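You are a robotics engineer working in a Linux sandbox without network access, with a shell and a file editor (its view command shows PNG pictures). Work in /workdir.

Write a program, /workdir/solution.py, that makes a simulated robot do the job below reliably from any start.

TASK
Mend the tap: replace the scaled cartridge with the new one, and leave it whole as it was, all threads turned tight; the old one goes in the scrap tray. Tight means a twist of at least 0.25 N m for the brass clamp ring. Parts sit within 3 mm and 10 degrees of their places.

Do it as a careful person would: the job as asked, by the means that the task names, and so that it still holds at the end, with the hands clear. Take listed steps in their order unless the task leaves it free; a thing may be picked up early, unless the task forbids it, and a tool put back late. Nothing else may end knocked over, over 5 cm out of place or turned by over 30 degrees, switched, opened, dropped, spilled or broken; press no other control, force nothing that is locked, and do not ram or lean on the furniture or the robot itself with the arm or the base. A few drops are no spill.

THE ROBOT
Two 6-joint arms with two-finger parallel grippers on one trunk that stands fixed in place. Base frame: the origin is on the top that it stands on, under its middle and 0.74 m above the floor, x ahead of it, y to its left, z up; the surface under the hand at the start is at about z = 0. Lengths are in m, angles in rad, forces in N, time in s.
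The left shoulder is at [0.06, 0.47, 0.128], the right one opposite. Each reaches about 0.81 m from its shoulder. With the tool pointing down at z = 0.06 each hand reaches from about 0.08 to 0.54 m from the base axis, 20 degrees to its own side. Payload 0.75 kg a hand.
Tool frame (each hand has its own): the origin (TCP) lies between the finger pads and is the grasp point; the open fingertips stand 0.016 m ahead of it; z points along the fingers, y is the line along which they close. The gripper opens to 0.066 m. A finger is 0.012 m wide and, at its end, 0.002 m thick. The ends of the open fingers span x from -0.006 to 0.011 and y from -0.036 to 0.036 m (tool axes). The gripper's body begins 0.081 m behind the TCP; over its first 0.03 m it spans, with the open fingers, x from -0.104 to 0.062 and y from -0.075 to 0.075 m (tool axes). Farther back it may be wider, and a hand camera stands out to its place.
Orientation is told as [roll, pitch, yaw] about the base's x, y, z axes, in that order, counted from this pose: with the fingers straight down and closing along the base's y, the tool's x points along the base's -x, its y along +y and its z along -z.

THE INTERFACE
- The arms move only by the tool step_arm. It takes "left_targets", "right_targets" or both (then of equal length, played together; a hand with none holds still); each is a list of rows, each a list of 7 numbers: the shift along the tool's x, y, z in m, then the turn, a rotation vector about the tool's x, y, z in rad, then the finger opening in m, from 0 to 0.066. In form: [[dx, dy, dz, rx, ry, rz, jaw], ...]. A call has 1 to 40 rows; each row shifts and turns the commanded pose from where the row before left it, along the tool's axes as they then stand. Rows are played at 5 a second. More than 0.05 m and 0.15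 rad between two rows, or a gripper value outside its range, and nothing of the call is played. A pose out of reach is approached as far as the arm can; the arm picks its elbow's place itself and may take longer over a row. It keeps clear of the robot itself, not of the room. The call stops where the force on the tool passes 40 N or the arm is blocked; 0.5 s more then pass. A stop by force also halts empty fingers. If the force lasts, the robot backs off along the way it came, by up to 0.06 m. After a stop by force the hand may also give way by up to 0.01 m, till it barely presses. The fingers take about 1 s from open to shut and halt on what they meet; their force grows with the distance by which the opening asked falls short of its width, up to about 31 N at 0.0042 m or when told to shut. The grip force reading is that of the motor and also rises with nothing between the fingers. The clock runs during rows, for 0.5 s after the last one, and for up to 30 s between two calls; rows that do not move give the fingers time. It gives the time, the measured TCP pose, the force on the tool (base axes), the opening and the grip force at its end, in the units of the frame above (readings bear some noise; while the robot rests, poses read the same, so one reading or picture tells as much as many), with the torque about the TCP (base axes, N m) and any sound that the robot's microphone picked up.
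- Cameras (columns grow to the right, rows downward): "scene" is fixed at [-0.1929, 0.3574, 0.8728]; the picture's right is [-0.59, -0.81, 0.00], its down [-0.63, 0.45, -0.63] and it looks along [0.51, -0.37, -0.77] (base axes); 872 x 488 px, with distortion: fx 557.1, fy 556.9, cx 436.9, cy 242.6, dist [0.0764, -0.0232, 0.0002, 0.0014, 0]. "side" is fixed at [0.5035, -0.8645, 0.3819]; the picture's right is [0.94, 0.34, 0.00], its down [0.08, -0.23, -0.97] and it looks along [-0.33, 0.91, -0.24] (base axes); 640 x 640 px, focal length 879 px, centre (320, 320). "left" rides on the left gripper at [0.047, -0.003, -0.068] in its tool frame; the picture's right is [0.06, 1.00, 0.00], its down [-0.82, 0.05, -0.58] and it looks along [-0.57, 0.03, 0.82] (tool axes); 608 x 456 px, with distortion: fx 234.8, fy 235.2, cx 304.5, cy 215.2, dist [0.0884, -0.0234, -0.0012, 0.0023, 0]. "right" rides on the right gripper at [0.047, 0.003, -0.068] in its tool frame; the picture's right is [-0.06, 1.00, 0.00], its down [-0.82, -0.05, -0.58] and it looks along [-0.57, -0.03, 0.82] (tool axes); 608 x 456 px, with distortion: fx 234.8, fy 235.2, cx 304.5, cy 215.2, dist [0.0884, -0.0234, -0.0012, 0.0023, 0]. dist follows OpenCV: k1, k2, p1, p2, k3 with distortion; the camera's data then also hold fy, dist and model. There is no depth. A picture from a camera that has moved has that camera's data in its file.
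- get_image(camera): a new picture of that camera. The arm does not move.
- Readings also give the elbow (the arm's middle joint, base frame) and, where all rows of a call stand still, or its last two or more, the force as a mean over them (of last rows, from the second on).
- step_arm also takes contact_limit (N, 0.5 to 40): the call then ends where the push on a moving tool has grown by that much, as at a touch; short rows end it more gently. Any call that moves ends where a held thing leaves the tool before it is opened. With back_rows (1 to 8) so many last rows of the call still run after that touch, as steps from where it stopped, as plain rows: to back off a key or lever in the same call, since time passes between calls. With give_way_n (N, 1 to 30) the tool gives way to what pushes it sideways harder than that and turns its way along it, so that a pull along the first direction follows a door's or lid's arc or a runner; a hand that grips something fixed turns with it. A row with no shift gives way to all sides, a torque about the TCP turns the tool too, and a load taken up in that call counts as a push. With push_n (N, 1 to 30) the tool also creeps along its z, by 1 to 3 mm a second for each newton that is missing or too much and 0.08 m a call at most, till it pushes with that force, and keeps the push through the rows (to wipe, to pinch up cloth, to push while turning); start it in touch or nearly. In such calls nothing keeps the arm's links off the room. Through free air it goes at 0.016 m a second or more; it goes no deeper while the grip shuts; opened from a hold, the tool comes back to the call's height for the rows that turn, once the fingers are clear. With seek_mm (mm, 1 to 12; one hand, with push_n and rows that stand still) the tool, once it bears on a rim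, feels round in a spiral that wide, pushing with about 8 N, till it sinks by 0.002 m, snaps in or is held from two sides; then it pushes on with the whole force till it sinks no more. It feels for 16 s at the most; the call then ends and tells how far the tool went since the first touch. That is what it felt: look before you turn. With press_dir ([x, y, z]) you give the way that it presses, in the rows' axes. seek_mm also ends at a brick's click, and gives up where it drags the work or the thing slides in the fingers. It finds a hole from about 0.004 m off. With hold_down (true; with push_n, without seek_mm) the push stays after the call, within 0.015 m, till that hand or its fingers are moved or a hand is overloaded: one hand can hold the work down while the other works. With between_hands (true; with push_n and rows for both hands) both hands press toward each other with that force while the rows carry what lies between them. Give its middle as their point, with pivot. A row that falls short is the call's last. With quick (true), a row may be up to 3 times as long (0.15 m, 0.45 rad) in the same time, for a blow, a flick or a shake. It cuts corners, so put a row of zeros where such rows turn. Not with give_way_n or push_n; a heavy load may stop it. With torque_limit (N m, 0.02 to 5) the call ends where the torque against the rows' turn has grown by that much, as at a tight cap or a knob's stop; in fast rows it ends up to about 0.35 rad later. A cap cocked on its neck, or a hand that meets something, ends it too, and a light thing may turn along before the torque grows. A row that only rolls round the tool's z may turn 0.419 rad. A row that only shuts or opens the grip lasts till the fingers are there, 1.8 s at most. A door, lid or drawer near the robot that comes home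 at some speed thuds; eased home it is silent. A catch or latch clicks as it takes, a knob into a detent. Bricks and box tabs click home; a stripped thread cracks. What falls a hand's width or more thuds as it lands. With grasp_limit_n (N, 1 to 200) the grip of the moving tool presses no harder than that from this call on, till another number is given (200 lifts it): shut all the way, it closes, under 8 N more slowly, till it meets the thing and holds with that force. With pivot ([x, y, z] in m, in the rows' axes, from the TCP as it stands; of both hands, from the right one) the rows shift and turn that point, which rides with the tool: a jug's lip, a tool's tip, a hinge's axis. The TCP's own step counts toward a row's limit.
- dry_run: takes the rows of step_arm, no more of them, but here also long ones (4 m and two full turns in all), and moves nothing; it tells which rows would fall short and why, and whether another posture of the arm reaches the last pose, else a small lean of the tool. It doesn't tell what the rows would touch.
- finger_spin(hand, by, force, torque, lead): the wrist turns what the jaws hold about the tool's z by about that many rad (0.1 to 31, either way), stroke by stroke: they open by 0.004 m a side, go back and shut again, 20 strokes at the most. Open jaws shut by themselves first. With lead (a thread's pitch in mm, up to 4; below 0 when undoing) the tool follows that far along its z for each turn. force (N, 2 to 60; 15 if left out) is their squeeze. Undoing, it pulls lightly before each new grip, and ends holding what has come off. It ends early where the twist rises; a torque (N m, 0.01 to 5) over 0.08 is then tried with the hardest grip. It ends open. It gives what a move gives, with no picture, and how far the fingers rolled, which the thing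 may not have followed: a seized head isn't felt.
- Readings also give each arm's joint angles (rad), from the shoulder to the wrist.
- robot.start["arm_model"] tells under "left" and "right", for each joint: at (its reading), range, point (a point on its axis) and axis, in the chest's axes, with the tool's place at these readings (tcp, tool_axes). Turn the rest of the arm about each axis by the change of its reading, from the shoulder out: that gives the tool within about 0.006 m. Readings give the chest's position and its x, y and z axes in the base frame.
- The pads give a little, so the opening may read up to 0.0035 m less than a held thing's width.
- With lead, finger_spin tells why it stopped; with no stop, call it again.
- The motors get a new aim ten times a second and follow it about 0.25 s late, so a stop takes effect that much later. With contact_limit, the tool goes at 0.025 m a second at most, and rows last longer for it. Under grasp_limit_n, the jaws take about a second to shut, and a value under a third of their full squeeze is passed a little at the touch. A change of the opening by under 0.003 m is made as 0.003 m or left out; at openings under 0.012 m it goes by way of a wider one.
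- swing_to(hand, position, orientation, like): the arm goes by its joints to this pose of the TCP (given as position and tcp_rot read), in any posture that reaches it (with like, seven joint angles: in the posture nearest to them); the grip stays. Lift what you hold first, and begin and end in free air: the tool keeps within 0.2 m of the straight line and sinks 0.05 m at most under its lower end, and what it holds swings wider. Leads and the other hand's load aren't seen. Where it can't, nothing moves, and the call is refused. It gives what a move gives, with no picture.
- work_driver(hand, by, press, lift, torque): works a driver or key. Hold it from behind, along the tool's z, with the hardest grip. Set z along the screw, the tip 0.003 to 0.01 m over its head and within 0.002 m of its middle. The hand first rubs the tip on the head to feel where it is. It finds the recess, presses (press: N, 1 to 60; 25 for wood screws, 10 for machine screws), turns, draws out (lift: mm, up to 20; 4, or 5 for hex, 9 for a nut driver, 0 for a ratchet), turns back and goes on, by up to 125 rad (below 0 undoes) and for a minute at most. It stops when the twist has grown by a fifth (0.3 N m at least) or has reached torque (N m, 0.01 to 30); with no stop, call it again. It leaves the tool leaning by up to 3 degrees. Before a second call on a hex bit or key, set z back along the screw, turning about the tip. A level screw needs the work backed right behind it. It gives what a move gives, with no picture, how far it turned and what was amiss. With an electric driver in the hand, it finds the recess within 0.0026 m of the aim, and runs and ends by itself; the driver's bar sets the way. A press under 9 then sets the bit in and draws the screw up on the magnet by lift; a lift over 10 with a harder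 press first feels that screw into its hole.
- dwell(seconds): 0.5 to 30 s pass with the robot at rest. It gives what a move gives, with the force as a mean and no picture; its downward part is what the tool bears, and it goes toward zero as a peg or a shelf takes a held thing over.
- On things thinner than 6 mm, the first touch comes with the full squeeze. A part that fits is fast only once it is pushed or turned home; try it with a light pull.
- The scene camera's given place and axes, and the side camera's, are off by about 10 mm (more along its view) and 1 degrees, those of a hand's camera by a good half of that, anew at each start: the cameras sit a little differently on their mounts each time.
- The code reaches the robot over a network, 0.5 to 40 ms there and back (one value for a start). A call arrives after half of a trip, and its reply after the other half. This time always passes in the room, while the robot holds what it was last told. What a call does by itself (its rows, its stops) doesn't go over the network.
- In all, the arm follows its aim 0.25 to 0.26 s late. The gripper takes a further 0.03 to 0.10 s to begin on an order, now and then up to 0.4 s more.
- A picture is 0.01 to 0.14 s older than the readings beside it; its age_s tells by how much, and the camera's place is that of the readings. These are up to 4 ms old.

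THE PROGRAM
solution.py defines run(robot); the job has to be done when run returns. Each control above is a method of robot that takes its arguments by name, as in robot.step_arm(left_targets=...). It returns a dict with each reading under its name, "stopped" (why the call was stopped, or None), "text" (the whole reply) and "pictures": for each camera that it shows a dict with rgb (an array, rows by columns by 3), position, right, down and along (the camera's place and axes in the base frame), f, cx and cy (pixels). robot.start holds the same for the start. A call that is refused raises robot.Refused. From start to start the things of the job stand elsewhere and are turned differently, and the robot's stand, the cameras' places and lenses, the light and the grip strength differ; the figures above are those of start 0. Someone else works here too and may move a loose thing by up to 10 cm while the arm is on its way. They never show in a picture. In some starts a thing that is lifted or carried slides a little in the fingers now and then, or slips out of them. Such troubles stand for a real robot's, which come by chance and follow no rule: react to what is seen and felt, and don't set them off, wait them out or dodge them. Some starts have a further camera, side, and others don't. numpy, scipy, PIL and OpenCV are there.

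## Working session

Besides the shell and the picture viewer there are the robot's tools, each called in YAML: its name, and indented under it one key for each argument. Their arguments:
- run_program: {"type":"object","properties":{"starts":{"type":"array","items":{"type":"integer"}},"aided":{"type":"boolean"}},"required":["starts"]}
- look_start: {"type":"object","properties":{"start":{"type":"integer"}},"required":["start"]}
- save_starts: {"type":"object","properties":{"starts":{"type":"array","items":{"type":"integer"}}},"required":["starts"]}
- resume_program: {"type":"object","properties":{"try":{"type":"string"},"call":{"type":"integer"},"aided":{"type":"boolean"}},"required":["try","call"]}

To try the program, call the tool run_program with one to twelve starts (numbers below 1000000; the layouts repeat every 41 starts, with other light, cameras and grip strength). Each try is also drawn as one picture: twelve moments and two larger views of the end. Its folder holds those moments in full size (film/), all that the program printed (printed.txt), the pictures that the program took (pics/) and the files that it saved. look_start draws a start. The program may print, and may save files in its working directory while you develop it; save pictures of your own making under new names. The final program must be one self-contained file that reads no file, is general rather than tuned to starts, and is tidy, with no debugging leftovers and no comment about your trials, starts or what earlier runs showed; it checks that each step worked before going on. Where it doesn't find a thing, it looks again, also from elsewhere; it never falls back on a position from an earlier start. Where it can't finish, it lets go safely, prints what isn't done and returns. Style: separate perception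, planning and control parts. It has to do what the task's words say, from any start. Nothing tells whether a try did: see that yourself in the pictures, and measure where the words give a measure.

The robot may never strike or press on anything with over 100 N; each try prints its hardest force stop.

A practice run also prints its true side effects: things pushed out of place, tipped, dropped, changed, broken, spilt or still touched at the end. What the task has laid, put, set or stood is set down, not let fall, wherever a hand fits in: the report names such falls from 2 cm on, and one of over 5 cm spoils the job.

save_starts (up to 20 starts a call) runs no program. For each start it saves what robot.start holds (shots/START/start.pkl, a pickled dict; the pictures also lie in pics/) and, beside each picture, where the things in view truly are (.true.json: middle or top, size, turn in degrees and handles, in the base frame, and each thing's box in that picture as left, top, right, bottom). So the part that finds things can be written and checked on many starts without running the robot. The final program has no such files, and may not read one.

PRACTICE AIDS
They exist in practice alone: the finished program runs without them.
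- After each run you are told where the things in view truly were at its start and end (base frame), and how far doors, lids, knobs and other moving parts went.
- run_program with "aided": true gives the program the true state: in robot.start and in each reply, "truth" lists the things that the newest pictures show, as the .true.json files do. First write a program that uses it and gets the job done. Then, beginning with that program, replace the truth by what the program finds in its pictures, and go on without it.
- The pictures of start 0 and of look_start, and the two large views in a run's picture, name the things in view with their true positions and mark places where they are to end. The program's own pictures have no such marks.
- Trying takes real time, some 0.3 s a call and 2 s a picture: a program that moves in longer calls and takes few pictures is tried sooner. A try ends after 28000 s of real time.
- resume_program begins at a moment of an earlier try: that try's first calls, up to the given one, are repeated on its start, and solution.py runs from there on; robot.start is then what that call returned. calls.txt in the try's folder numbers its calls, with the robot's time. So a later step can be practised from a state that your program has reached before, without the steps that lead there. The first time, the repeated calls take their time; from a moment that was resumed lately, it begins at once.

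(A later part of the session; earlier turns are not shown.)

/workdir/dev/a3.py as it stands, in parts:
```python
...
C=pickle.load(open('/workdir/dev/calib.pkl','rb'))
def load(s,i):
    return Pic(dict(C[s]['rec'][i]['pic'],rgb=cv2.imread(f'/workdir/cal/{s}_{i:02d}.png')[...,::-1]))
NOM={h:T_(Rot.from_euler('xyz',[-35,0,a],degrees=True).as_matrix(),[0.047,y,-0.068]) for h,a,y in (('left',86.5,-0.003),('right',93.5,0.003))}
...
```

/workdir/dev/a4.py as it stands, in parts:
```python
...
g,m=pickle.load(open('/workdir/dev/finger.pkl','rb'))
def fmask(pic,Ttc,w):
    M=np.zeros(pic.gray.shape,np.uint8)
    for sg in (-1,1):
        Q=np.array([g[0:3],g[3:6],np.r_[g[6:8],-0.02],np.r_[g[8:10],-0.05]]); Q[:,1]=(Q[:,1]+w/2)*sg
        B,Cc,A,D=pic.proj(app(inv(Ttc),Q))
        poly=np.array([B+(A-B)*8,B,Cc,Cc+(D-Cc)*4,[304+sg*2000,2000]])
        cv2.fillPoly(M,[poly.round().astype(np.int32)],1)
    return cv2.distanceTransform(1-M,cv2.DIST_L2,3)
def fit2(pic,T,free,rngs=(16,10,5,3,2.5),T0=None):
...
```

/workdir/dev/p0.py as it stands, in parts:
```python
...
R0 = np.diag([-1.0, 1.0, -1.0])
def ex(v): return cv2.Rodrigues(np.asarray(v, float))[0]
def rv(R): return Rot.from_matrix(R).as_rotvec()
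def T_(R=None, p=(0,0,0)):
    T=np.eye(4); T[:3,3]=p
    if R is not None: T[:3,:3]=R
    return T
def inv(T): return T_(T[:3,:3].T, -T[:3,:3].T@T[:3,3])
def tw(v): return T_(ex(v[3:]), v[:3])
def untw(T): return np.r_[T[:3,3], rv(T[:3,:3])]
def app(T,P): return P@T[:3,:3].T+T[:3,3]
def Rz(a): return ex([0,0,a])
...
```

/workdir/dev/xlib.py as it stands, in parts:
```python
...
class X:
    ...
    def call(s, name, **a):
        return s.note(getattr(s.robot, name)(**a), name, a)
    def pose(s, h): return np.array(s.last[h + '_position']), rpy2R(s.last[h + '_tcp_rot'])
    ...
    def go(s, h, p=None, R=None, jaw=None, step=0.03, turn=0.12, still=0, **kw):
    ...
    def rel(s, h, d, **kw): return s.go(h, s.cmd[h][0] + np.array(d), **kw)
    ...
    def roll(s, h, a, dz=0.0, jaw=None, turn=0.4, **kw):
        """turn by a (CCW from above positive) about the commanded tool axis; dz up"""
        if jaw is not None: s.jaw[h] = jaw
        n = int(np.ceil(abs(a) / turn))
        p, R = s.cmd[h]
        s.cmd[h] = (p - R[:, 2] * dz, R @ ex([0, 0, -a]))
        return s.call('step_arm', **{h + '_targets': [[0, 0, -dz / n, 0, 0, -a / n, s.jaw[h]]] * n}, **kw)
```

```bash
cd /workdir; cat > dev/kin.py <<'E'
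from p0 import *
IDX=[0,1,3,4,5,6]
class Kin:
    def __init__(s,m,chest=(0,0,0.1281)):
        s.q0=np.array(m['at'])[IDX]; s.pt=np.array(m['point'])[IDX]+chest; s.ax=np.array(m['axis'])[IDX]; s.ax/=np.linalg.norm(s.ax,axis=1)[:,None]
        U,_,V=np.linalg.svd(np.array(m['tool_axes']).T); s.T0=T_(U@V,np.array(m['tcp'])+chest)
    def chain(s,q):
        T=np.eye(4); P=[];A=[]
        for k in range(6):
            P.append(app(T,s.pt[k])); A.append(T[:3,:3]@s.ax[k]); R=ex(s.ax[k]*(q[k]-s.q0[k])); T=T@T_(R,s.pt[k]-R@s.pt[k])
        return T@s.T0,np.array(P),np.array(A)
    def fk(s,q): return s.chain(q)[0]
    def jac(s,q):
        T,P,A=s.chain(q); return T,np.r_[np.cross(A,T[:3,3]-P).T,A.T]
    def ik(s,G,q):
        for i in range(20):
            T,J=s.jac(q); e=np.r_[G[:3,3]-T[:3,3],rv(G[:3,:3]@T[:3,:3].T)]
            q=q+np.linalg.solve(J.T@J+1e-6*np.eye(6),J.T@e)
            if abs(e).max()<1e-7: break
        return q
    def grav(s,q):
        T,P,A=s.chain(q); mass=[((P[1]+P[2])/2,0.9,2),((P[2]+P[4])/2,0.8,3),(P[4]+0.4*(T[:3,3]-P[4]),0.8,6)]
        return np.array([sum(m*9.81*np.cross(c-P[k],[0,0,-1])@A[k] for c,m,n in mass if k<n) for k in range(6)])
E
cat > dev/a6.py <<'E'
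import sys; sys.path.insert(0,'/workdir/dev')
from a4 import *
from kin import *
D={}
for s in C:
  for i0,h in ((0,'left'),(35,'right')):
    K=Kin(C[s]['model'][h]); L=[]; errs=[]
    for i in range(i0+4,i0+35):
        e=C[s]['rec'][i]; q=e['q'][IDX]; errs.append(untw(inv(K.fk(q))@e['Tr']))
        qr=K.ik(e['Tr'],q); qc=K.ik(e['cmd'],q); f=e['fit']
        if s==14 and h=='right': print(i,np.degrees(q).round(0),np.degrees(qc-qr).round(2),K.grav(q).round(2))
        if f and sum(n>5 for n in f['sides'])+(f['D'] is not None)>=3: L.append(dict(i=i,q=qr,lag=qc-qr,g=K.grav(qr),T=f['T'],S=np.linalg.cholesky(np.linalg.inv(f['cov']*0.6**2+np.diag([1e-4]*3+[5e-4]*3)**2)).T))
    print(s,h,len(L),(np.abs(errs).max(0)*1000).round(1))
    D[(s,i0)]=(K,h,L)
keys=list(D)
def run(feat,sig,verbose=True):
    n=len(sig)
    def res(x):
        out=[]; G=x[:6]
        for j,k in enumerate(keys):
            K,h,L=D[k]; y=x[6+j*(n+6):6+(j+1)*(n+6)]; Tt=C[k[0]]['Tt']@tw(y[:6]); Ttc=tw(G)@NOM[h]@tw(m[k])
            for o in L:
                Tp=inv(K.fk(o['q']+feat(o)@y[6:])@Ttc)@Tt
                out.append(o['S']@untw(inv(o['T'])@Tp))
            out.append(y[6:]/sig); out.append(y[:6]/[0.002,0.002,0.002,0.003,0.003,0.01])
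        return np.concatenate(out+[G/0.01])
    sol=least_squares(res,np.zeros(6+len(keys)*(n+6)),x_scale=1e-3,loss='soft_l1',max_nfev=12); x=sol.x
    print('cost',sol.cost,'gauge',(x[:6]*1000).round(1))
    for j,k in enumerate(keys):
        K,h,L=D[k]; y=x[6+j*(n+6):6+(j+1)*(n+6)]; Tt=C[k[0]]['Tt']@tw(y[:6]); Ttc=tw(x[:6])@NOM[h]@tw(m[k]); E=[]
        for o in L:
            A=K.fk(o['q']+feat(o)@y[6:]); B=Tt@inv(o['T'])@inv(Ttc); E.append(np.r_[(B[:3,3]-A[:3,3])*1000,np.degrees(rv(B[:3,:3]@A[:3,:3].T))])
        print(k,(y[:6]*1000).round(1),np.degrees(y[6:]).round(2),'med',np.median(np.abs(E),0).round(2))
    return x
if __name__=='__main__':
    run(lambda o:np.eye(6),np.full(6,0.05))
    run(lambda o:np.c_[np.eye(6),np.diag(o['g'])[:,1:5]],np.r_[np.full(6,0.05),np.full(4,0.02)])
E
time python dev/a6.py
```

```text
1 left 19 [0.5 0.5 0.9 1.8 3.  2.6]
1 right 18 [0.6 0.7 0.6 1.6 2.8 2.3]
8 left 23 [0.6 0.6 0.6 1.3 2.4 2.6]
8 right 25 [0.5 0.5 0.8 1.9 2.5 2.5]
14 left 22 [0.7 0.6 0.8 1.5 2.6 2.2]
39 [59. 26. 59.  0. 95.  0.] [ 0.2   0.46 -0.61  0.    0.44 -0.39] [ 0.    7.23  3.52 -0.    0.    0.  ]
40 [ 59.  26.  58.   0.  96. -60.] [ 0.2   0.18  0.04 -0.   -0.22 -0.29] [ 0.    7.25  3.51 -0.    0.   -0.  ]
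41 [  59.   26.   58.    0.   96. -120.] [ 0.22  0.14  0.2  -0.06 -0.24 -0.23] [ 0.    7.25  3.51 -0.    0.   -0.  ]
42 [  59.   26.   58.    0.   96. -165.] [ 0.12  0.18  0.1   0.03 -0.16 -0.44] [ 0.    7.25  3.51 -0.    0.    0.  ]
43 [  59.   26.   58.   -0.   96. -100.] [ 0.08  0.15  0.22  0.19 -0.1   0.12] [ 0.    7.26  3.51  0.    0.   -0.  ]
44 [ 59.  26.  58.  -0.  96. -30.] [-0.    0.11  0.13  0.14 -0.03  0.25] [ 0.    7.26  3.51  0.    0.   -0.  ]
45 [59. 26. 58. -0. 96. 30.] [-0.03  0.05  0.19  0.22 -0.1  -0.11] [ 0.    7.26  3.51  0.    0.   -0.  ]
46 [59. 26. 58. -0. 96. 90.] [-0.03  0.02  0.19  0.12 -0.1   0.01] [ 0.    7.27  3.51  0.   -0.   -0.  ]
47 [ 59.  26.  58.  -0.  96. 150.] [-0.02 -0.05  0.22  0.16 -0.21  0.15] [ 0.    7.27  3.51  0.   -0.    0.  ]
48 [68. -8. 98. -8. 69. 23.] [-0.06 -1.36  0.47  0.24 -0.42 -0.39] [0.   4.12 3.75 0.08 0.22 0.  ]
49 [ 67.  -8. 104. -12.  58.  20.] [-0.35 -0.99  0.35  0.12 -0.42 -0.72] [0.   4.13 3.79 0.11 0.27 0.  ]
50 [53. 21. 61.  5. 95. -1.] [-0.26  0.63 -0.59  0.01  0.25 -0.28] [ 0.    6.81  3.53 -0.05  0.04  0.  ]
51 [52. -5. 94.  3. 76. 13.] [-0.14 -1.51  1.22 -0.04 -0.68  0.06] [ 0.    4.37  3.7  -0.04  0.17  0.  ]
52 [ 66. -14. 111. -12.  59.  -5.] [ 0.3  -1.1   0.28  0.07 -0.08 -0.09] [0.   3.51 3.76 0.11 0.25 0.  ]
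53 [61. -2. 93.  4. 74.  3.] [-0.21  0.69 -0.45  0.32  0.02  0.28] [ 0.    4.68  3.69 -0.04  0.16  0.  ]
54 [50.  0. 87.  1. 76.  0.] [ 0.03  0.71 -0.31 -0.14 -0.13 -0.05] [ 0.    4.92  3.71 -0.01  0.18  0.  ]
55 [64. 10. 80. -7. 73.  1.] [ 0.26  0.66 -0.46  0.06 -0.39  0.1 ] [0.   5.91 3.72 0.08 0.18 0.  ]
56 [ 50.   2.  84.   3.  92. -38.] [-0.17 -1.14  0.12 -0.09  0.36 -0.35] [ 0.    4.98  3.54 -0.04  0.02  0.  ]
57 [60.  1. 93. -9. 75. 29.] [ 0.25 -0.18  0.26 -0.06  0.03  0.35] [0.   4.93 3.65 0.09 0.12 0.  ]
58 [52. 12. 75.  1. 91. 16.] [-0.1   0.56 -0.35  0.09  0.17 -0.03] [ 0.    5.93  3.55 -0.01  0.03  0.  ]
59 [ 64.   4.  88. -11.  91. -11.] [ 0.11 -1.57  0.52 -0.03 -0.21 -0.33] [ 0.    5.12  3.5   0.12 -0.03 -0.  ]
60 [ 60.  21.  62.  -4.  97. -32.] [-0.21  0.53 -0.66  0.32  0.49 -0.31] [ 0.    6.8   3.51  0.04  0.   -0.  ]
61 [ 54.  -0.  92.  -1.  72. -35.] [-0.32 -1.64  0.66  0.09 -0.57 -0.36] [0.   4.89 3.71 0.02 0.18 0.  ]
62 [ 41.  -3. 107.  -0.  76.  -9.] [-0.21 -1.04  0.46  0.18  0.2   0.16] [ 0.    4.3   3.42  0.   -0.   -0.  ]
63 [ 41.  -1. 114.  -0.  67.  -9.] [-0.17  0.49  0.53  0.24 -0.18 -0.26] [0.   4.31 3.27 0.   0.01 0.  ]
64 [ 41.  -1. 105.   0.  76. -12.] [-0.16  0.15 -0.24  0.05  0.39 -0.17] [ 0.    4.5   3.44 -0.    0.    0.  ]
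65 [ 41.   1. 110.   0.  68. -12.] [-0.1   0.46  0.83  0.05 -0.69 -0.23] [ 0.    4.62  3.29 -0.    0.01  0.  ]
66 [ 38. -13. 118.   0.  76.  -6.] [-0.51 -0.98  0.64 -0.11  0.22 -0.11] [ 0.    3.19  3.42 -0.   -0.   -0.  ]
67 [ 38. -12. 125.   0.  66.  -6.] [-0.27  1.18  0.07 -0.1  -0.28  0.04] [ 0.    3.15  3.26 -0.    0.01  0.  ]
68 [ 25. -12. 117.   0.  76. -27.] [-0.41 -0.16 -0.75 -0.23  0.22 -0.63] [ 0.    3.31  3.4  -0.   -0.01  0.  ]
69 [ 24. -10. 123.   0.  66. -28.] [-0.07  0.7   0.15 -0.35 -0.24 -0.08] [ 0.    3.41  3.24 -0.    0.01  0.  ]
14 right 26 [0.5 0.6 0.7 2.4 3.1 1.9]
37 left 18 [0.6 0.5 0.9 2.7 2.4 2. ]
37 right 15 [0.6 0.6 0.8 2.  3.2 2. ]
cost 6628.084502285253 gauge [-1.2 -0.4 -1.3 -2.  -5.4 -3.9]
(1, 0) [ -2.3 -10.    1.8  -5.4   2.2   6.9] [ 0.11  0.03  0.12 -0.79  0.1  -0.48] med [4.9  5.77 1.71 1.65 1.83 3.38]
(1, 35) [ 2.1 -0.7 -5.4  1.9  3.1 -2.5] [ 0.2  -0.05 -0.06 -0.12  0.01 -0.11] med [ 2.32  9.63 11.37  3.12  2.88  1.02]
(8, 0) [ 0.5  0.3  1.5  7.6 -0.3  5.5] [ 0.34 -0.1  -0.19  0.71 -0.21 -0.4 ] med [1.93 1.72 0.33 0.42 0.4  0.46]
(8, 35) [-0.5  1.6 -2.1  3.3 -8.3 -3.1] [ 0.18  0.09  0.22  0.8   0.28 -0.24] med [3.31 2.74 0.92 0.64 0.94 0.27]
(14, 0) [-4.8 -0.3  1.6  1.   5.3  1. ] [ 0.21 -0.03 -0.22  0.67 -0.25 -0.01] med [1.98 3.98 0.92 0.97 0.52 0.24]
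(14, 35) [ 0.7  2.7  2.1  5.1 -4.2 -8.6] [ 0.57 -0.24 -0.29  0.21 -0.44 -0.82] med [1.9  2.32 0.77 0.6  0.58 0.88]
(37, 0) [ 6.3 -4.8 -2.4 -0.4 -5.7 -0.1] [-0.2   0.24  0.41 -0.49  0.49  0.  ] med [1.01 3.32 1.   1.16 0.34 0.19]
(37, 35) [-11.9   2.8   2.3   3.2  -0.9   0.8] [-0.13  0.22  0.52  0.31  0.53  0.06] med [6.42 6.48 5.58 0.67 2.06 0.39]
cost 4792.4640136105445 gauge [-0.9 -0.1 -1.4 -2.5 -7.1 -4.2]
(1, 0) [-5.9 -9.7  0.  -9.   2.7 11.5] [ 0.35 -0.01  0.05 -1.08  0.04 -0.81 -0.04  0.18 -0.09  0.01] med [4.7  3.85 1.82 1.3  1.37 2.59]
(1, 35) [ 1.9 -0.8 -5.1  2.8  4.3 -4. ] [ 0.28  0.02 -0.02 -0.22  0.03 -0.19 -0.02 -0.02  0.04  0.04] med [ 2.23  9.72 11.09  3.04  3.05  0.77]
(8, 0) [ 0.2 -2.5  3.1 11.3 -1.8  8.4] [ 0.42 -0.03 -0.03  1.03 -0.1  -0.64 -0.02 -0.11 -0.01  0.01] med [1.23 0.74 0.31 0.2  0.17 0.05]
(8, 35) [ -2.7   0.7  -2.9   2.3 -13.3  -3.8] [ 0.14 -0.03  0.03  1.15  0.18 -0.32 -0.    0.13  0.   -0.  ] med [1.66 1.17 0.5  0.23 0.39 0.24]
(14, 0) [-2.2  0.9  2.3  1.   7.1  1.7] [ 0.2  -0.03 -0.1   0.99 -0.17 -0.07  0.04 -0.15 -0.    0.09] med [1.21 2.13 1.19 0.79 0.34 0.16]
(14, 35) [ -0.2  -0.3   3.9   8.8  -2.6 -12.6] [ 0.73 -0.09 -0.03  0.38 -0.3  -1.28 -0.   -0.19  0.04 -0.03] med [1.81 1.02 0.29 0.28 0.32 0.09]
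(37, 0) [ 1.1 -7.2 -8.3 -4.  -6.8  0. ] [-0.17 -0.01  0.11 -0.73  0.35  0.02  0.09  0.32 -0.09 -0.05] med [1.48 1.54 0.61 0.59 0.36 0.19]
(37, 35) [-2.9  0.4 -1.4  4.2 -1.   0.9] [-0.08  0.01  0.11  0.6   0.24  0.06 -0.04  0.34 -0.02 -0.01] med [6.52 1.19 3.03 0.5  1.75 0.3 ]
real	1m2.098s
user	1m4.392s
sys	0m0.056s
```

```bash
cd /workdir; python - <<'E'
s=open('dev/a6.py').read()
a=s.index('def run(')
s=s[:a].replace("        if s==14 and h=='right': print(","        if 0: print(").replace("    print(s,h,len(L)","    if 0: print(s,h,len(L)")+'''
def run(feat,sig,show=None):
    n=len(sig); G=np.zeros(6); Y={k:np.zeros(n+6) for k in keys}; pri=np.r_[0.001,0.001,0.0005,0.001,0.001,0.007,sig]
    def res(k,y,G):
        K,h,L=D[k]; Tt=C[k[0]]['Tt']@tw(y[:6]); Ttc=tw(G)@NOM[h]@tw(m[k])
        return np.array([o['S']@untw(inv(o['T'])@inv(K.fk(o['q']+feat(o)@y[6:])@Ttc)@Tt) for o in L]).ravel()
    for it in range(7):
        A=np.eye(6)*1e4; b=A@G; keep={}; cost=0
        for k in keys:
            y=Y[k]; r=res(k,y,G); nr=(r.reshape(-1,6)**2).sum(1); w=np.repeat(1/(1+nr/(6*max(1,300/4**it))),6); cost+=np.log1p(nr/6).sum()
            Jp=np.stack([(res(k,y+np.eye(n+6)[i]*1e-6,G)-r)/1e-6 for i in range(n+6)],1)
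            Jg=np.stack([(res(k,y,G+np.eye(6)[i]*1e-6)-r)/1e-6 for i in range(6)],1)
            U=np.linalg.inv(Jp.T@(Jp*w[:,None])+np.diag(pri**-2)); W=Jp.T@(Jg*w[:,None]); bp=Jp.T@(w*r)+y/pri**2
            A+=Jg.T@(Jg*w[:,None])-W.T@U@W; b+=Jg.T@(w*r)-W.T@U@bp; keep[k]=(U,W,bp)
        dG=-np.linalg.solve(A,b); G+=dG
        for k,(U,W,bp) in keep.items(): Y[k]=Y[k]-U@(bp+W@dG)
    print('cost',cost,'gauge',(G*1000).round(1))
    for k in keys:
        K,h,L=D[k]; y=Y[k]; Tt=C[k[0]]['Tt']@tw(y[:6]); Ttc=tw(G)@NOM[h]@tw(m[k]); E=[]
        for o in L:
            A=K.fk(o['q']+feat(o)@y[6:]); B=Tt@inv(o['T'])@inv(Ttc); E.append(np.r_[(B[:3,3]-A[:3,3])*1000,np.degrees(rv(B[:3,:3]@A[:3,:3].T))])
            if k==show: print(o['i'],E[-1].round(2),np.degrees(o['lag']).round(1),o['g'].round(2),np.degrees(o['q']).round(0))
        print(k,(y[:6]*1000).round(1),np.degrees(y[6:]).round(2),'med',np.median(np.abs(E),0).round(2))
    return G,Y
if __name__=='__main__':
    run(lambda o:np.eye(6),np.full(6,0.05))
    run(lambda o:np.c_[np.eye(6),np.diag(o['g'])[:,1:5]],np.r_[np.full(6,0.05),np.full(4,0.02)],(8,35))
'''
open('dev/a6.py','w').write(s)
E
time python dev/a6.py
```

```text
cost 333.96976474372593 gauge [-1.6  0.   0.8 -1.5 -4.  -0. ]
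(1, 0) [-3.1  1.  -0.3  2.3 -1.5 -2. ] [ 1.13  0.12 -0.23 -3.47  0.82 -3.35] med [0.36 0.37 0.42 0.11 0.21 0.09]
(1, 35) [ 0.6 -1.4 -0.3  0.8  0.2 -2.7] [ 0.54  1.33 -3.48 -0.36  2.64 -0.37] med [ 2.88  9.34 12.09  2.83  2.95  0.71]
(8, 0) [ 1.4 -0.4  0.2  2.6 -0.5 -4.4] [-0.48 -0.26 -0.04  1.72 -0.43 -1.9 ] med [0.35 0.62 0.37 0.22 0.16 0.08]
(8, 35) [-0.4  0.4 -0.4  1.4 -3.5 -7.1] [-1.03 -0.35  0.04  2.23  0.81 -1.62] med [0.55 0.62 0.34 0.15 0.13 0.08]
(14, 0) [ 1.1  3.1  0.1 -0.1  1.5 -6.4] [-0.29  0.11 -0.45  1.81 -0.67 -0.8 ] med [0.64 0.95 0.76 0.27 0.14 0.09]
(14, 35) [-2.9 -0.5 -0.5  3.7  1.6  2.5] [-0.02 -0.23 -0.06  1.19 -1.22 -3.15] med [0.37 0.44 0.19 0.12 0.09 0.07]
(37, 0) [-3.4 -3.1 -0.2 -0.3 -0.9  4.1] [-0.28  0.32 -0.44 -1.47  2.22  0.44] med [0.6  1.54 0.67 0.54 0.21 0.08]
(37, 35) [ -1.1  -0.   -0.   -0.1   0.  -14.5] [-1.48 -0.22  0.21  2.64  1.54 -0.83] med [0.73 0.6  0.52 0.13 0.07 0.1 ]
cost 320.5523470972945 gauge [-1.6  0.1 -0.6 -1.2 -4.3  0. ]
(1, 0) [-2.6  1.  -0.2  2.4 -1.3 -3.5] [ 1.14  0.37  1.7  -3.5   0.62 -3.43 -0.02 -0.51 -0.42  0.41] med [0.44 0.49 0.34 0.13 0.24 0.09]
(1, 35) [ 0.5 -1.3 -0.3  0.8  0.2 -3.2] [ 0.39  5.52 -4.29 -0.16  4.79 -0.78 -0.28 -0.68  1.26  1.37] med [ 4.62  7.65 12.18  2.78  2.85  0.59]
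(8, 0) [ 0.1  0.1  0.3  2.5 -0.4 -3.5] [-0.48 -0.75  2.45  1.74 -0.83 -1.86  0.03 -0.49  0.08  0.01] med [0.31 0.58 0.39 0.16 0.14 0.11]
39 [ 0.05 -0.28  0.03  0.06  0.13 -0.02] [ 0.1  0.6 -0.7  0.1  0.5 -0.3] [ 0.    7.54  3.5   0.    0.   -0.  ] [61. 30. 52. -0. 98.  0.]
40 [ 0.39 -0.12  0.33 -0.03  0.09 -0.  ] [-0.   0.1  0.3  0.2 -0.1 -0.4] [ 0.    7.57  3.49  0.    0.   -0.  ] [ 61.  30.  51.  -0.  98. -60.]
41 [ 0.39 -0.39  0.87 -0.12  0.05  0.15] [-0.   0.1 -0.3  0.2  0.3 -0.3] [ 0.    7.58  3.5   0.    0.   -0.  ] [  61.   30.   52.   -0.   98. -120.]
42 [ 0.13 -0.1  -0.08 -0.22 -0.01  0.15] [-0.1  0.1 -0.3  0.3  0.3 -0.6] [ 0.    7.57  3.5   0.    0.   -0.  ] [  61.   30.   52.   -0.   98. -164.]
43 [ 0.47 -0.25  0.45 -0.02  0.09  0.14] [-0.1  0.1 -0.   0.2 -0.   0.1] [ 0.    7.58  3.5   0.    0.   -0.  ] [  61.   30.   51.   -0.   98. -100.]
44 [-0.43 -2.78 -0.88  0.83 -0.14  0.07] [-0.1  0.   0.4  0.4 -0.3  0.3] [ 0.    7.58  3.49  0.    0.   -0.  ] [ 61.  30.  51.  -0.  99. -30.]
45 [ 0.42  0.39 -0.55  0.06  0.17 -0.02] [-0.1 -0.   0.   0.2  0.1  0.4] [ 0.    7.58  3.5   0.    0.   -0.  ] [61. 30. 51. -0. 98. 30.]
46 [ 0.1   0.03 -0.07 -0.03 -0.07  0.02] [-0.1  0.  -0.1  0.3  0.1  0.3] [ 0.    7.58  3.5   0.    0.   -0.  ] [61. 30. 52. -0. 98. 90.]
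47 [ 0.57 -0.3  -0.25  0.07 -0.06  0.06] [-0.1 -0.1 -0.   0.2 -0.   0. ] [ 0.    7.58  3.5   0.   -0.   -0.  ] [ 61.  30.  51.  -0.  98. 150.]
48 [ 0.08 -0.38  0.12  0.13  0.04  0.01] [-0.5 -0.8 -0.2  0.7 -0.2 -1.1] [ 0.    4.35  3.76  0.08  0.22 -0.  ] [70. -6. 96. -8. 68. 24.]
49 [-0.08 -0.43 -0.32  0.1  -0.04  0.09] [-0.7 -0.4 -0.1  0.4 -0.4 -1.1] [ 0.    4.36  3.79  0.12  0.27 -0.  ] [ 69.  -6. 102. -13.  58.  20.]
50 [ 0.51 -1.21  0.21  0.32  0.14  0.01] [-0.3  1.4 -1.6  0.4  0.9 -0.2] [ 0.    7.07  3.52 -0.05  0.04  0.  ] [55. 24. 56.  4. 96. -1.]
51 [ 0.2  -0.82 -0.82  0.12  0.05  0.15] [ 0.1 -1.1  0.5 -0.1 -0.3  0.3] [ 0.    4.64  3.7  -0.04  0.17 -0.  ] [54. -2. 91.  3. 76. 13.]
52 [ 0.24 -0.14  0.11  0.06  0.04  0.  ] [ 0.  -0.7 -0.1  0.1 -0.  -0.4] [ 0.    3.77  3.76  0.11  0.25 -0.  ] [ 68. -11. 108. -12.  59.  -6.]
53 [-0.74 -0.61 -0.13  0.06 -0.1   0.12] [-0.7  0.8 -1.   0.7  0.8 -0.4] [ 0.    4.97  3.69 -0.04  0.16 -0.  ] [63.  1. 90.  4. 74.  3.]
54 [-2.37  2.43  1.12 -0.65 -0.35 -0.02] [-0.1  0.7 -0.8  0.1  0.7 -0.1] [ 0.    5.22  3.71 -0.01  0.18 -0.  ] [53.  3. 84.  1. 76.  1.]
55 [ 0.5  -0.01 -0.22 -0.01  0.05  0.04] [ 0.2  0.9 -1.3  0.2  0.3 -0.1] [ 0.    6.19  3.72  0.08  0.18 -0.  ] [65. 12. 77. -7. 74.  1.]
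56 [  3.18 -15.84 -16.09   4.58   0.79  -0.4 ] [ 0.  -1.   0.1  0.   0.5 -0.1] [ 0.    5.27  3.54 -0.03  0.02  0.  ] [ 52.   5.  81.   3.  92. -38.]
57 [-0.99  0.47  0.02 -0.02 -0.29  0.02] [-0.1 -0.1 -0.  -0.  -0.2 -0. ] [ 0.    5.21  3.65  0.09  0.12 -0.  ] [62.  3. 90. -9. 76. 29.]
58 [-5.   -6.28 -8.9   1.94 -1.71  0.03] [-0.3  0.5 -0.   0.1 -0.  -0.6] [ 0.    6.24  3.55 -0.01  0.03 -0.  ] [54. 15. 71.  1. 92. 17.]
59 [ 0.61 -0.37  0.07  0.17  0.12 -0.04] [ 0.1 -1.   0.1  0.1  0.  -0.5] [ 0.    5.36  3.51  0.12 -0.02 -0.  ] [ 65.   6.  85. -11.  91. -11.]
60 [ 0.11 -0.82  0.55  0.12  0.11 -0.16] [-0.1  0.9 -0.5  0.4  0.  -0. ] [ 0.    7.07  3.48  0.04  0.   -0.  ] [ 62.  24.  56.  -4.  99. -33.]
61 [  6.4  -19.71 -12.77   5.51   1.62  -0.2 ] [-0.2 -1.  -0.1  0.4 -0.1 -0.2] [ 0.    5.12  3.71  0.02  0.18 -0.  ] [ 56.   2.  89.  -2.  72. -35.]
62 [ 0.46  0.36 -3.05  0.29 -0.26  0.2 ] [-0.4  0.2  0.7  0.2  0.4 -0.2] [ 0.    5.03  3.47  0.    0.01 -0.  ] [46.  3. 98. -0. 77. -4.]
64 [ 1.57 -0.34  2.28 -0.3   0.43  0.31] [ 0.3 -0.9 -0.5  0.1  0.5  0. ] [ 0.    5.26  3.43  0.   -0.01  0.  ] [46.  6. 97. -0. 78. -4.]
(8, 35) [-0.3 -0.3 -0.   0.6 -2.6 -9.1] [-1.07 -0.42  2.51  2.31  0.62 -1.56 -0.   -0.6  -0.17  0.11] med [0.46 0.39 0.33 0.12 0.11 0.06]
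(14, 0) [ 0.5  1.7  0.4 -0.7  1.2 -5.6] [-0.28 -0.37 -0.65  1.81 -0.78 -0.75  0.05  0.17  0.   -0.56] med [0.5  1.05 0.93 0.3  0.11 0.08]
(14, 35) [-1.3 -0.3  0.1  3.   0.3 -1. ] [-0.05 -0.65  1.3   1.24 -1.33 -2.99  0.04 -0.27  0.34 -0.16] med [0.3  0.28 0.23 0.1  0.1  0.07]
(37, 0) [-1.6 -1.5  0.  -0.6 -0.7  3.5] [-0.32  1.23 -3.58 -1.44  2.22  0.33 -0.07  0.76 -1.7  -1.3 ] med [0.72 1.43 0.75 0.56 0.19 0.12]
(37, 35) [ -0.6  -0.3   0.1  -0.5  -0.1 -17.1] [-1.44 -0.21  1.46  2.68  1.41 -0.65 -0.01 -0.28 -0.08 -0.28] med [0.53 0.52 0.49 0.1  0.07 0.1 ]
real	0m7.551s
user	0m7.719s
sys	0m0.031s
```

```bash
cd /workdir; cat > dev/a7.py <<'E'
import sys; sys.path.insert(0,'/workdir/dev')
import a6
from a6 import *
f0=lambda o:np.eye(6)
# consensus initialisation: take the best single-picture explanation, then refit
for rnd in range(3):
    G,Y=run(f0,np.array([0.03,0.01,0.01,0.05,0.05,0.05]))
    for k in keys:
        K,h,L=D[k]; s=k[0]; y=Y[k]; Tt=C[s]['Tt']@tw(y[:6]); Ttc=tw(G)@NOM[h]@tw(m[k]); L.clear()
        for i in range(k[1]+4,k[1]+35):
            e=C[s]['rec'][i]; q=e['q'][IDX]; qr=K.ik(e['Tr'],q); qc=K.ik(e['cmd'],q); pic=load(s,i); free=fmask(pic,NOM[h]@tw(m[k]),e['w'])
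            T0=inv(K.fk(qr+y[6:])@Ttc)@Tt; best=None
            cands=[T0] if rnd else [inv(K.fk(qr+y[6:]+d)@Ttc)@Tt for d in np.r_[np.zeros((1,6)),np.eye(6)[3:5]*0.06,-np.eye(6)[3:5]*0.06]]
            for T in cands:
                f=fit2(pic,T,free,(5,3,2.5) if rnd else (12,6,3,2.5))
                if f and (best is None or len(f['P'])>len(best['P'])): best=f
            f=e['fit']=best
            if f and sum(n>5 for n in f['sides'])+(f['D'] is not None)>=3: L.append(dict(i=i,q=qr,lag=qc-qr,g=K.grav(qr),T=f['T'],S=np.linalg.cholesky(np.linalg.inv(f['cov']*0.6**2+np.diag([1e-4]*3+[5e-4]*3)**2)).T))
pickle.dump(C,open('/workdir/dev/calib.pkl','wb'))
E
python dev/a7.py | tail -9; cat > dev/a8.py <<'E'
import sys; sys.path.insert(0,'/workdir/dev')
from a6 import *
sg=np.array([0.03,0.01,0.01,0.05,0.05,0.05])
run(lambda o:np.eye(6),sg,(37,0))
run(lambda o:np.c_[np.eye(6),np.diag(o['g'])[:,1:5]],np.r_[sg,0.003,0.003,0.02,0.02])
run(lambda o:np.c_[np.eye(6),np.diag(o['g'])[:,1:5],np.diag(np.tanh(o['lag']/0.002))],np.r_[sg,0.003,0.003,0.02,0.02,np.full(6,0.005)])
E
python dev/a8.py
```

```text
cost 260.40275771006003 gauge [-1.7  0.1  0.7 -0.7 -4.3 -0.6]
(1, 0) [-3.2  1.1 -0.2  2.6 -1.5 -1.6] [ 1.15  0.12 -0.21 -3.52  0.85 -3.35] med [0.31 0.28 0.27 0.08 0.12 0.07]
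(1, 35) [-0.2  1.6 -0.3 -0.3  1.8 11.4] [ 1.63 -0.05  0.53 -2.99 -2.91 -1.43] med [0.71 0.47 0.34 0.15 0.16 0.08]
(8, 0) [ 1.3 -0.4  0.2  2.6 -0.5 -4.7] [-0.47 -0.27 -0.01  1.69 -0.42 -1.95] med [0.35 0.59 0.38 0.21 0.16 0.08]
(8, 35) [-0.4  0.5 -0.3  1.1 -3.3 -7.1] [-1.02 -0.34  0.03  2.25  0.82 -1.56] med [0.78 0.76 0.37 0.19 0.16 0.12]
(14, 0) [ 1.1  3.4 -0.1  0.5  2.1 -8. ] [-0.27  0.07 -0.33  1.74 -0.79 -0.92] med [0.47 0.53 0.49 0.16 0.13 0.08]
(14, 35) [-2.9 -0.5 -0.5  3.6  1.6  2.6] [-0.02 -0.22 -0.05  1.21 -1.23 -3.13] med [0.42 0.32 0.22 0.13 0.1  0.07]
(37, 0) [-3.5 -3.  -0.2  0.2 -0.7  0.8] [-0.2   0.34 -0.43 -1.6   2.23  0.3 ] med [0.57 1.03 0.66 0.44 0.21 0.09]
(37, 35) [ -1.2   0.   -0.1  -0.1   0.1 -14.7] [-1.47 -0.21  0.23  2.67  1.52 -0.76] med [0.84 0.5  0.53 0.12 0.08 0.12]
cost 255.420519758802 gauge [-1.6  0.1  0.7 -0.7 -4.4 -0.6]
(1, 0) [-3.2  1.1 -0.2  2.6 -1.5 -1.8] [ 1.16  0.13 -0.22 -3.53  0.85 -3.35] med [0.34 0.33 0.26 0.08 0.12 0.07]
(1, 35) [-0.2  1.6 -0.3 -0.3  1.8 11.5] [ 1.63 -0.05  0.52 -2.99 -2.91 -1.43] med [0.72 0.48 0.33 0.13 0.14 0.08]
(8, 0) [ 1.3 -0.4  0.2  2.7 -0.5 -5. ] [-0.47 -0.25 -0.02  1.68 -0.42 -1.96] med [0.36 0.59 0.33 0.2  0.16 0.09]
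(8, 35) [-0.4  0.5 -0.3  0.9 -2.8 -7.8] [-1.05 -0.31 -0.02  2.3   0.86 -1.56] med [0.73 0.64 0.35 0.17 0.13 0.1 ]
(14, 0) [ 1.1  3.4  0.   0.3  1.9 -8. ] [-0.28  0.09 -0.37  1.76 -0.75 -0.93] med [0.47 0.44 0.48 0.16 0.11 0.07]
(14, 35) [-2.9 -0.5 -0.5  3.7  1.6  2.6] [-0.02 -0.22 -0.04  1.2  -1.23 -3.12] med [0.42 0.38 0.25 0.13 0.1  0.07]
4 [-0.58  1.34  2.36 -0.38 -0.11 -0.03] [-0.3  0.4 -0.8  0.1 -0.  -0.8] [ 0.    6.04  3.53  0.   -0.   -0.  ] [50. 13. 79. -0. 89.  1.]
5 [ 0.33 -0.15 -0.06  0.01  0.03 -0.  ] [-0.2  0.4 -0.5  0.2  0.1  0.3] [ 0.    6.04  3.53  0.   -0.   -0.  ] [50. 13. 79. -0. 89. 60.]
7 [ 0.18 -0.11  0.22  0.3  -0.17 -0.02] [-0.   0.1  0.1  0.2 -0.4  0.1] [ 0.    6.06  3.53  0.   -0.    0.  ] [ 50.  13.  78.  -0.  89. 165.]
8 [-0.24 -0.49  0.63  0.14 -0.56  0.2 ] [-0.   0.1  0.1  0.2  0.  -0.2] [0.   6.07 3.53 0.   0.   0.  ] [ 50.  13.  78.  -0.  89. 100.]
9 [-0.3  -1.04  0.29  0.22 -0.18 -0.11] [ 0.   0.1  0.   0.1 -0.1 -0.4] [ 0.    6.07  3.53  0.    0.   -0.  ] [50. 13. 78. -0. 89. 30.]
10 [-0.23  1.49  2.71 -0.47 -0.02 -0.09] [ 0.   0.   0.2  0.1 -0.3 -0.4] [ 0.    6.08  3.53  0.   -0.   -0.  ] [ 50.  13.  78.  -0.  89. -30.]
11 [-0.   -0.22 -0.67  0.45  0.23  0.04] [-0.  -0.   0.2  0.3 -0.2 -0.4] [ 0.    6.08  3.53  0.    0.   -0.  ] [ 50.  13.  78.  -0.  89. -90.]
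12 [ 0.04 -0.07 -0.15  0.39  0.03  0.08] [-0.  -0.   0.2  0.3 -0.2 -0.4] [ 0.    6.08  3.53  0.   -0.    0.  ] [  50.   13.   78.   -0.   89. -150.]
13 [ 14.6  -11.23   2.09   2.15   3.65  -0.53] [-0.1 -1.6  0.4  0.2 -0.   0.2] [ 0.    5.44  3.46 -0.04 -0.07  0.  ] [ 36.   8.  85.   4.  94. -19.]
14 [ 5.07 -5.75 -5.26  0.46  0.5  -0.03] [-0.2 -1.1  0.   0.4 -0.1 -0.3] [0.   2.62 3.8  0.1  0.27 0.  ] [ 54. -22. 116. -11.  61.  12.]
15 [-0.49  1.16  0.3  -0.05  0.26 -0.04] [ 0.   0.6 -0.9 -0.   0.2  0.1] [ 0.    4.67  3.63 -0.15  0.1   0.  ] [ 35.  -2.  94.  14.  78. -25.]
16 [-0.94  0.76  0.23 -0.33 -0.08 -0.  ] [ 0.2 -1.5 -0.5 -0.1 -0.2  0.3] [ 0.    4.62  3.71 -0.    0.18  0.  ] [51. -3. 94.  0. 72. 34.]
18 [-0.85  1.9   0.54 -0.55 -0.17 -0.1 ] [-0.3  0.4 -0.5  0.   0.3 -0.3] [ 0.    4.72  3.55  0.04  0.02 -0.  ] [56. -0. 88. -3. 91. 35.]
20 [-1.58  3.71  0.37 -0.98 -0.25 -0.45] [ 0.4 -1.5 -0.4  0.3 -0.1  0.1] [0.   4.14 3.63 0.01 0.1  0.  ] [51. -7. 96. -1. 82. 19.]
22 [  5.33 -13.2   -0.04   2.82   1.2    0.2 ] [ 0.2  0.5 -0.3  0.1 -0.2 -0. ] [ 0.    5.74  3.47  0.11 -0.03 -0.  ] [ 59.  10.  72. -11. 100.   6.]
23 [ 0.92  0.28 -0.71  0.1   0.14  0.03] [ 0.1 -1.6  0.4  0.2 -0.5 -0.1] [ 0.    5.46  3.53  0.11  0.   -0.  ] [ 61.   7.  81. -10.  92.  -4.]
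24 [ 0.67  3.01  2.99 -0.88  0.17 -0.54] [-0.2  0.6 -0.7  0.3  0.1 -0. ] [ 0.    5.88  3.44 -0.09 -0.06  0.  ] [ 41.  12.  70.   9. 103.  -9.]
25 [12.04 -1.42 -9.72 -0.91  1.19 -0.64] [ 0.1 -0.9  0.2 -0.1 -0.3 -0.1] [0.   2.42 3.81 0.06 0.28 0.  ] [ 52. -24. 117.  -6.  61.  34.]
26 [-0.02  5.24 -5.3  -2.45  0.22 -0.44] [ 0.   0.7 -0.6 -0.2  0.   0.1] [ 0.    2.92  3.76  0.05  0.23 -0.  ] [ 41. -19. 109.  -5.  68. -26.]
(37, 0) [-3.4 -2.9 -0.2  0.1 -0.8  1.2] [-0.21  0.37 -0.46 -1.6   2.23  0.33] med [0.58 1.34 0.63 0.45 0.18 0.09]
(37, 35) [ -1.2  -0.   -0.   -0.1   0.1 -14.7] [-1.47 -0.2   0.22  2.67  1.52 -0.76] med [0.65 0.56 0.4  0.13 0.08 0.12]
cost 247.9207721551398 gauge [-1.6  0.1 -0.4 -0.5 -4.4 -0.5]
(1, 0) [-2.7  1.  -0.1  2.7 -1.3 -2.4] [ 1.17  0.33  0.09 -3.55  0.78 -3.37 -0.01 -0.1  -0.4   0.01] med [0.32 0.4  0.3  0.1  0.12 0.07]
(1, 35) [ 0.   1.  -0.1 -0.5  1.8 11. ] [ 1.62 -0.31  0.1  -2.99 -3.05 -1.39  0.03  0.2  -0.35 -0.48] med [0.66 0.22 0.41 0.11 0.13 0.08]
(8, 0) [ 0.5 -0.   0.3  2.7 -0.1 -4.7] [-0.47 -0.57  0.48  1.69 -0.58 -1.94  0.03 -0.04  0.08 -0.3 ] med [0.32 0.69 0.39 0.17 0.14 0.09]
(8, 35) [-0.3 -0.1 -0.   0.5 -2.6 -8.4] [-1.08 -0.5   0.47  2.34  0.7  -1.56  0.01 -0.05 -0.18 -0.41] med [0.6  0.37 0.33 0.12 0.14 0.1 ]
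(14, 0) [ 0.7  2.4  0.3 -0.5  1.5 -6.8] [-0.3  -0.2   0.09  1.8  -0.85 -0.88  0.02 -0.04  0.03 -0.35] med [0.39 0.5  0.49 0.16 0.09 0.06]
(14, 35) [-1.6 -0.3 -0.1  3.1  0.6 -0.2] [-0.05 -0.56  0.85  1.25 -1.31 -3.01  0.03 -0.16  0.41 -0.29] med [0.34 0.3  0.26 0.13 0.09 0.08]
(37, 0) [-2.6 -2.3 -0.1  0.1 -0.9  1.8] [-0.22  0.97 -0.45 -1.58  2.09  0.36 -0.08 -0.01 -1.07 -0.58] med [0.62 1.22 0.72 0.41 0.18 0.09]
(37, 35) [ -0.6  -0.3   0.1  -0.5  -0.1 -16.1] [-1.44 -0.18  0.2   2.68  1.54 -0.65 -0.    0.04  0.06 -0.58] med [0.63 0.73 0.64 0.13 0.06 0.13]
cost 231.28247481796694 gauge [-1.6  0.1 -0.3 -0.2 -4.9 -0.5]
(1, 0) [-2.7  1.  -0.3  2.7 -1.7 -2.3] [ 1.16  0.33 -0.02 -3.54  0.72 -3.37 -0.01 -0.05 -0.42 -0.12  0.   -0.   -0.04 -0.01 -0.01 -0.01] med [0.4  0.44 0.42 0.09 0.12 0.06]
(1, 35) [-0.   1.1 -0.2 -0.4  1.6 10.9] [ 1.64 -0.25  0.18 -3.   -2.97 -1.36  0.03  0.14 -0.15 -0.27 -0.04 -0.03 -0.   -0.02  0.01  0.04] med [0.72 0.33 0.42 0.12 0.13 0.1 ]
(8, 0) [ 0.4 -0.2  0.3  2.3 -0.1 -1.2] [-0.45 -0.69  0.47  1.69 -0.62 -1.74  0.04 -0.01  0.18 -0.21  0.01  0.04  0.01 -0.05  0.03 -0.  ] med [0.35 0.52 0.52 0.15 0.09 0.11]
(8, 35) [ -0.4  -0.    0.1   0.   -1.8 -10.3] [-1.12 -0.34  0.2   2.41  0.8  -1.51 -0.   -0.02  0.04  0.04 -0.01  0.03  0.06 -0.02  0.05  0.01] med [0.57 0.43 0.45 0.13 0.11 0.07]
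(14, 0) [ 0.6  2.   0.3 -0.7  1.2 -5.5] [-0.3  -0.25 -0.14  1.8  -0.84 -0.81  0.02  0.05  0.09 -0.43  0.04  0.03  0.01  0.01  0.01  0.03] med [0.39 0.51 0.46 0.17 0.09 0.08]
(14, 35) [-1.2 -0.3 -0.1  2.8  0.5 -0.6] [-0.07 -0.6   0.61  1.26 -1.31 -3.    0.02 -0.06  0.53 -0.38 -0.    0.04  0.01  0.01  0.01 -0.02] med [0.34 0.34 0.34 0.08 0.08 0.07]
(37, 0) [-2.6 -2.1 -0.1  0.4 -0.6 -1.4] [-0.2   0.73 -0.35 -1.58  2.14  0.21 -0.02 -0.06 -0.79 -0.42  0.   -0.06  0.01 -0.1  -0.02 -0.04] med [0.54 1.18 0.48 0.35 0.17 0.14]
(37, 35) [ -0.2  -0.5   0.1  -0.1  -0.4 -15.4] [-1.38 -0.13  0.22  2.56  1.74 -0.57 -0.01 -0.01  0.42 -0.6  -0.01 -0.02 -0.05  0.02 -0.09  0.05] med [0.69 0.84 0.49 0.2  0.09 0.14]/workdir/dev/p0.py:71: RuntimeWarning: divide by zero encountered in divide
  bg=np.median(m[(dist>rad*1.7)&(dist<rad*2.2+1)]); w=np.clip((m-bg)/(m[j,i]-bg)-0.25,0,0.5)*(dist<rad*1.7+1)
/workdir/dev/p0.py:71: RuntimeWarning: invalid value encountered in divide
  bg=np.median(m[(dist>rad*1.7)&(dist<rad*2.2+1)]); w=np.clip((m-bg)/(m[j,i]-bg)-0.25,0,0.5)*(dist<rad*1.7+1)
```

```bash
cd /workdir; df -h /workdir | tail -1; cat > dev/e8.py <<'E'
def run(robot):
    x = X(robot); h = 'left'
    K = Kin(robot.start['arm_model'][h])
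    def st(tag):
        q = np.array(x.last[h + '_joint angles'])[IDX]; p, R = x.pose(h)
        qr = K.ik(T_(R, p), q); qc = K.ik(T_(x.cmd[h][1], x.cmd[h][0]), q)
        print(f'{tag:12s}', np.degrees(qr - ref[0]).round(2), 'lag', np.degrees(qc - qr).round(2), 'dp', ((p - x.cmd[h][0]) * 1000).round(1), x.last[h + '_ft_force'])
        return qr, qc
    ref = [np.zeros(6)]
    P = np.array([0.25, 0.08, 0.22]); R = Rz(-1.1) @ R0
    x.go(h, P + [0, 0, 0.03], R); x.go(h, P, still=1); qr, qc = st('start'); ref[0] = qr
    x.call('dwell', seconds=3); st('dwell')
    x.go(h, still=5); st('still')
    for a in (0.01, -0.01, 0.05, -0.05, 0.2, -0.2, 0.4, -0.4):
        x.roll(h, a); st(f'roll {a}')
    def goq(q, **k):
        T = K.fk(q); x.go(h, T[:3, 3], T[:3, :3], **k)
    for j in (0, 1, 2, 3, 4):
        qr, qc = st('joint %d' % j)
        for d in [0.3] * 4 + [-0.3] * 9 + [0.3] * 5:
            qc[j] += np.radians(d * (1.5 if j == 1 else 1)); goq(qc)
            q = K.ik(T_(*x.pose(h)[::-1]), qc); print(f'{np.degrees(q[j]-qr[j]):.2f}/{np.degrees(qc[j]-q[j]):.2f}', end=' ')
        print()
    st('end')
    for k in range(5): x.rel(h, [0, 0, -0.004]); st('down')
    for k in range(6): x.rel(h, [0, 0, 0.004]); st('up')
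    x.rel(h, [0, 0, -0.02], step=0.002); st('slow down')
    x.rel(h, [0, 0, 0.03], step=0.002); st('slow up')
E
(cat dev/xlib.py; sed -n '/^def T_/,/^def app/p' dev/p0.py; tail -n +2 dev/kin.py; cat dev/e8.py) > solution.py
```

```text
/dev/vda        252G  2.6G   79G   4% /
```

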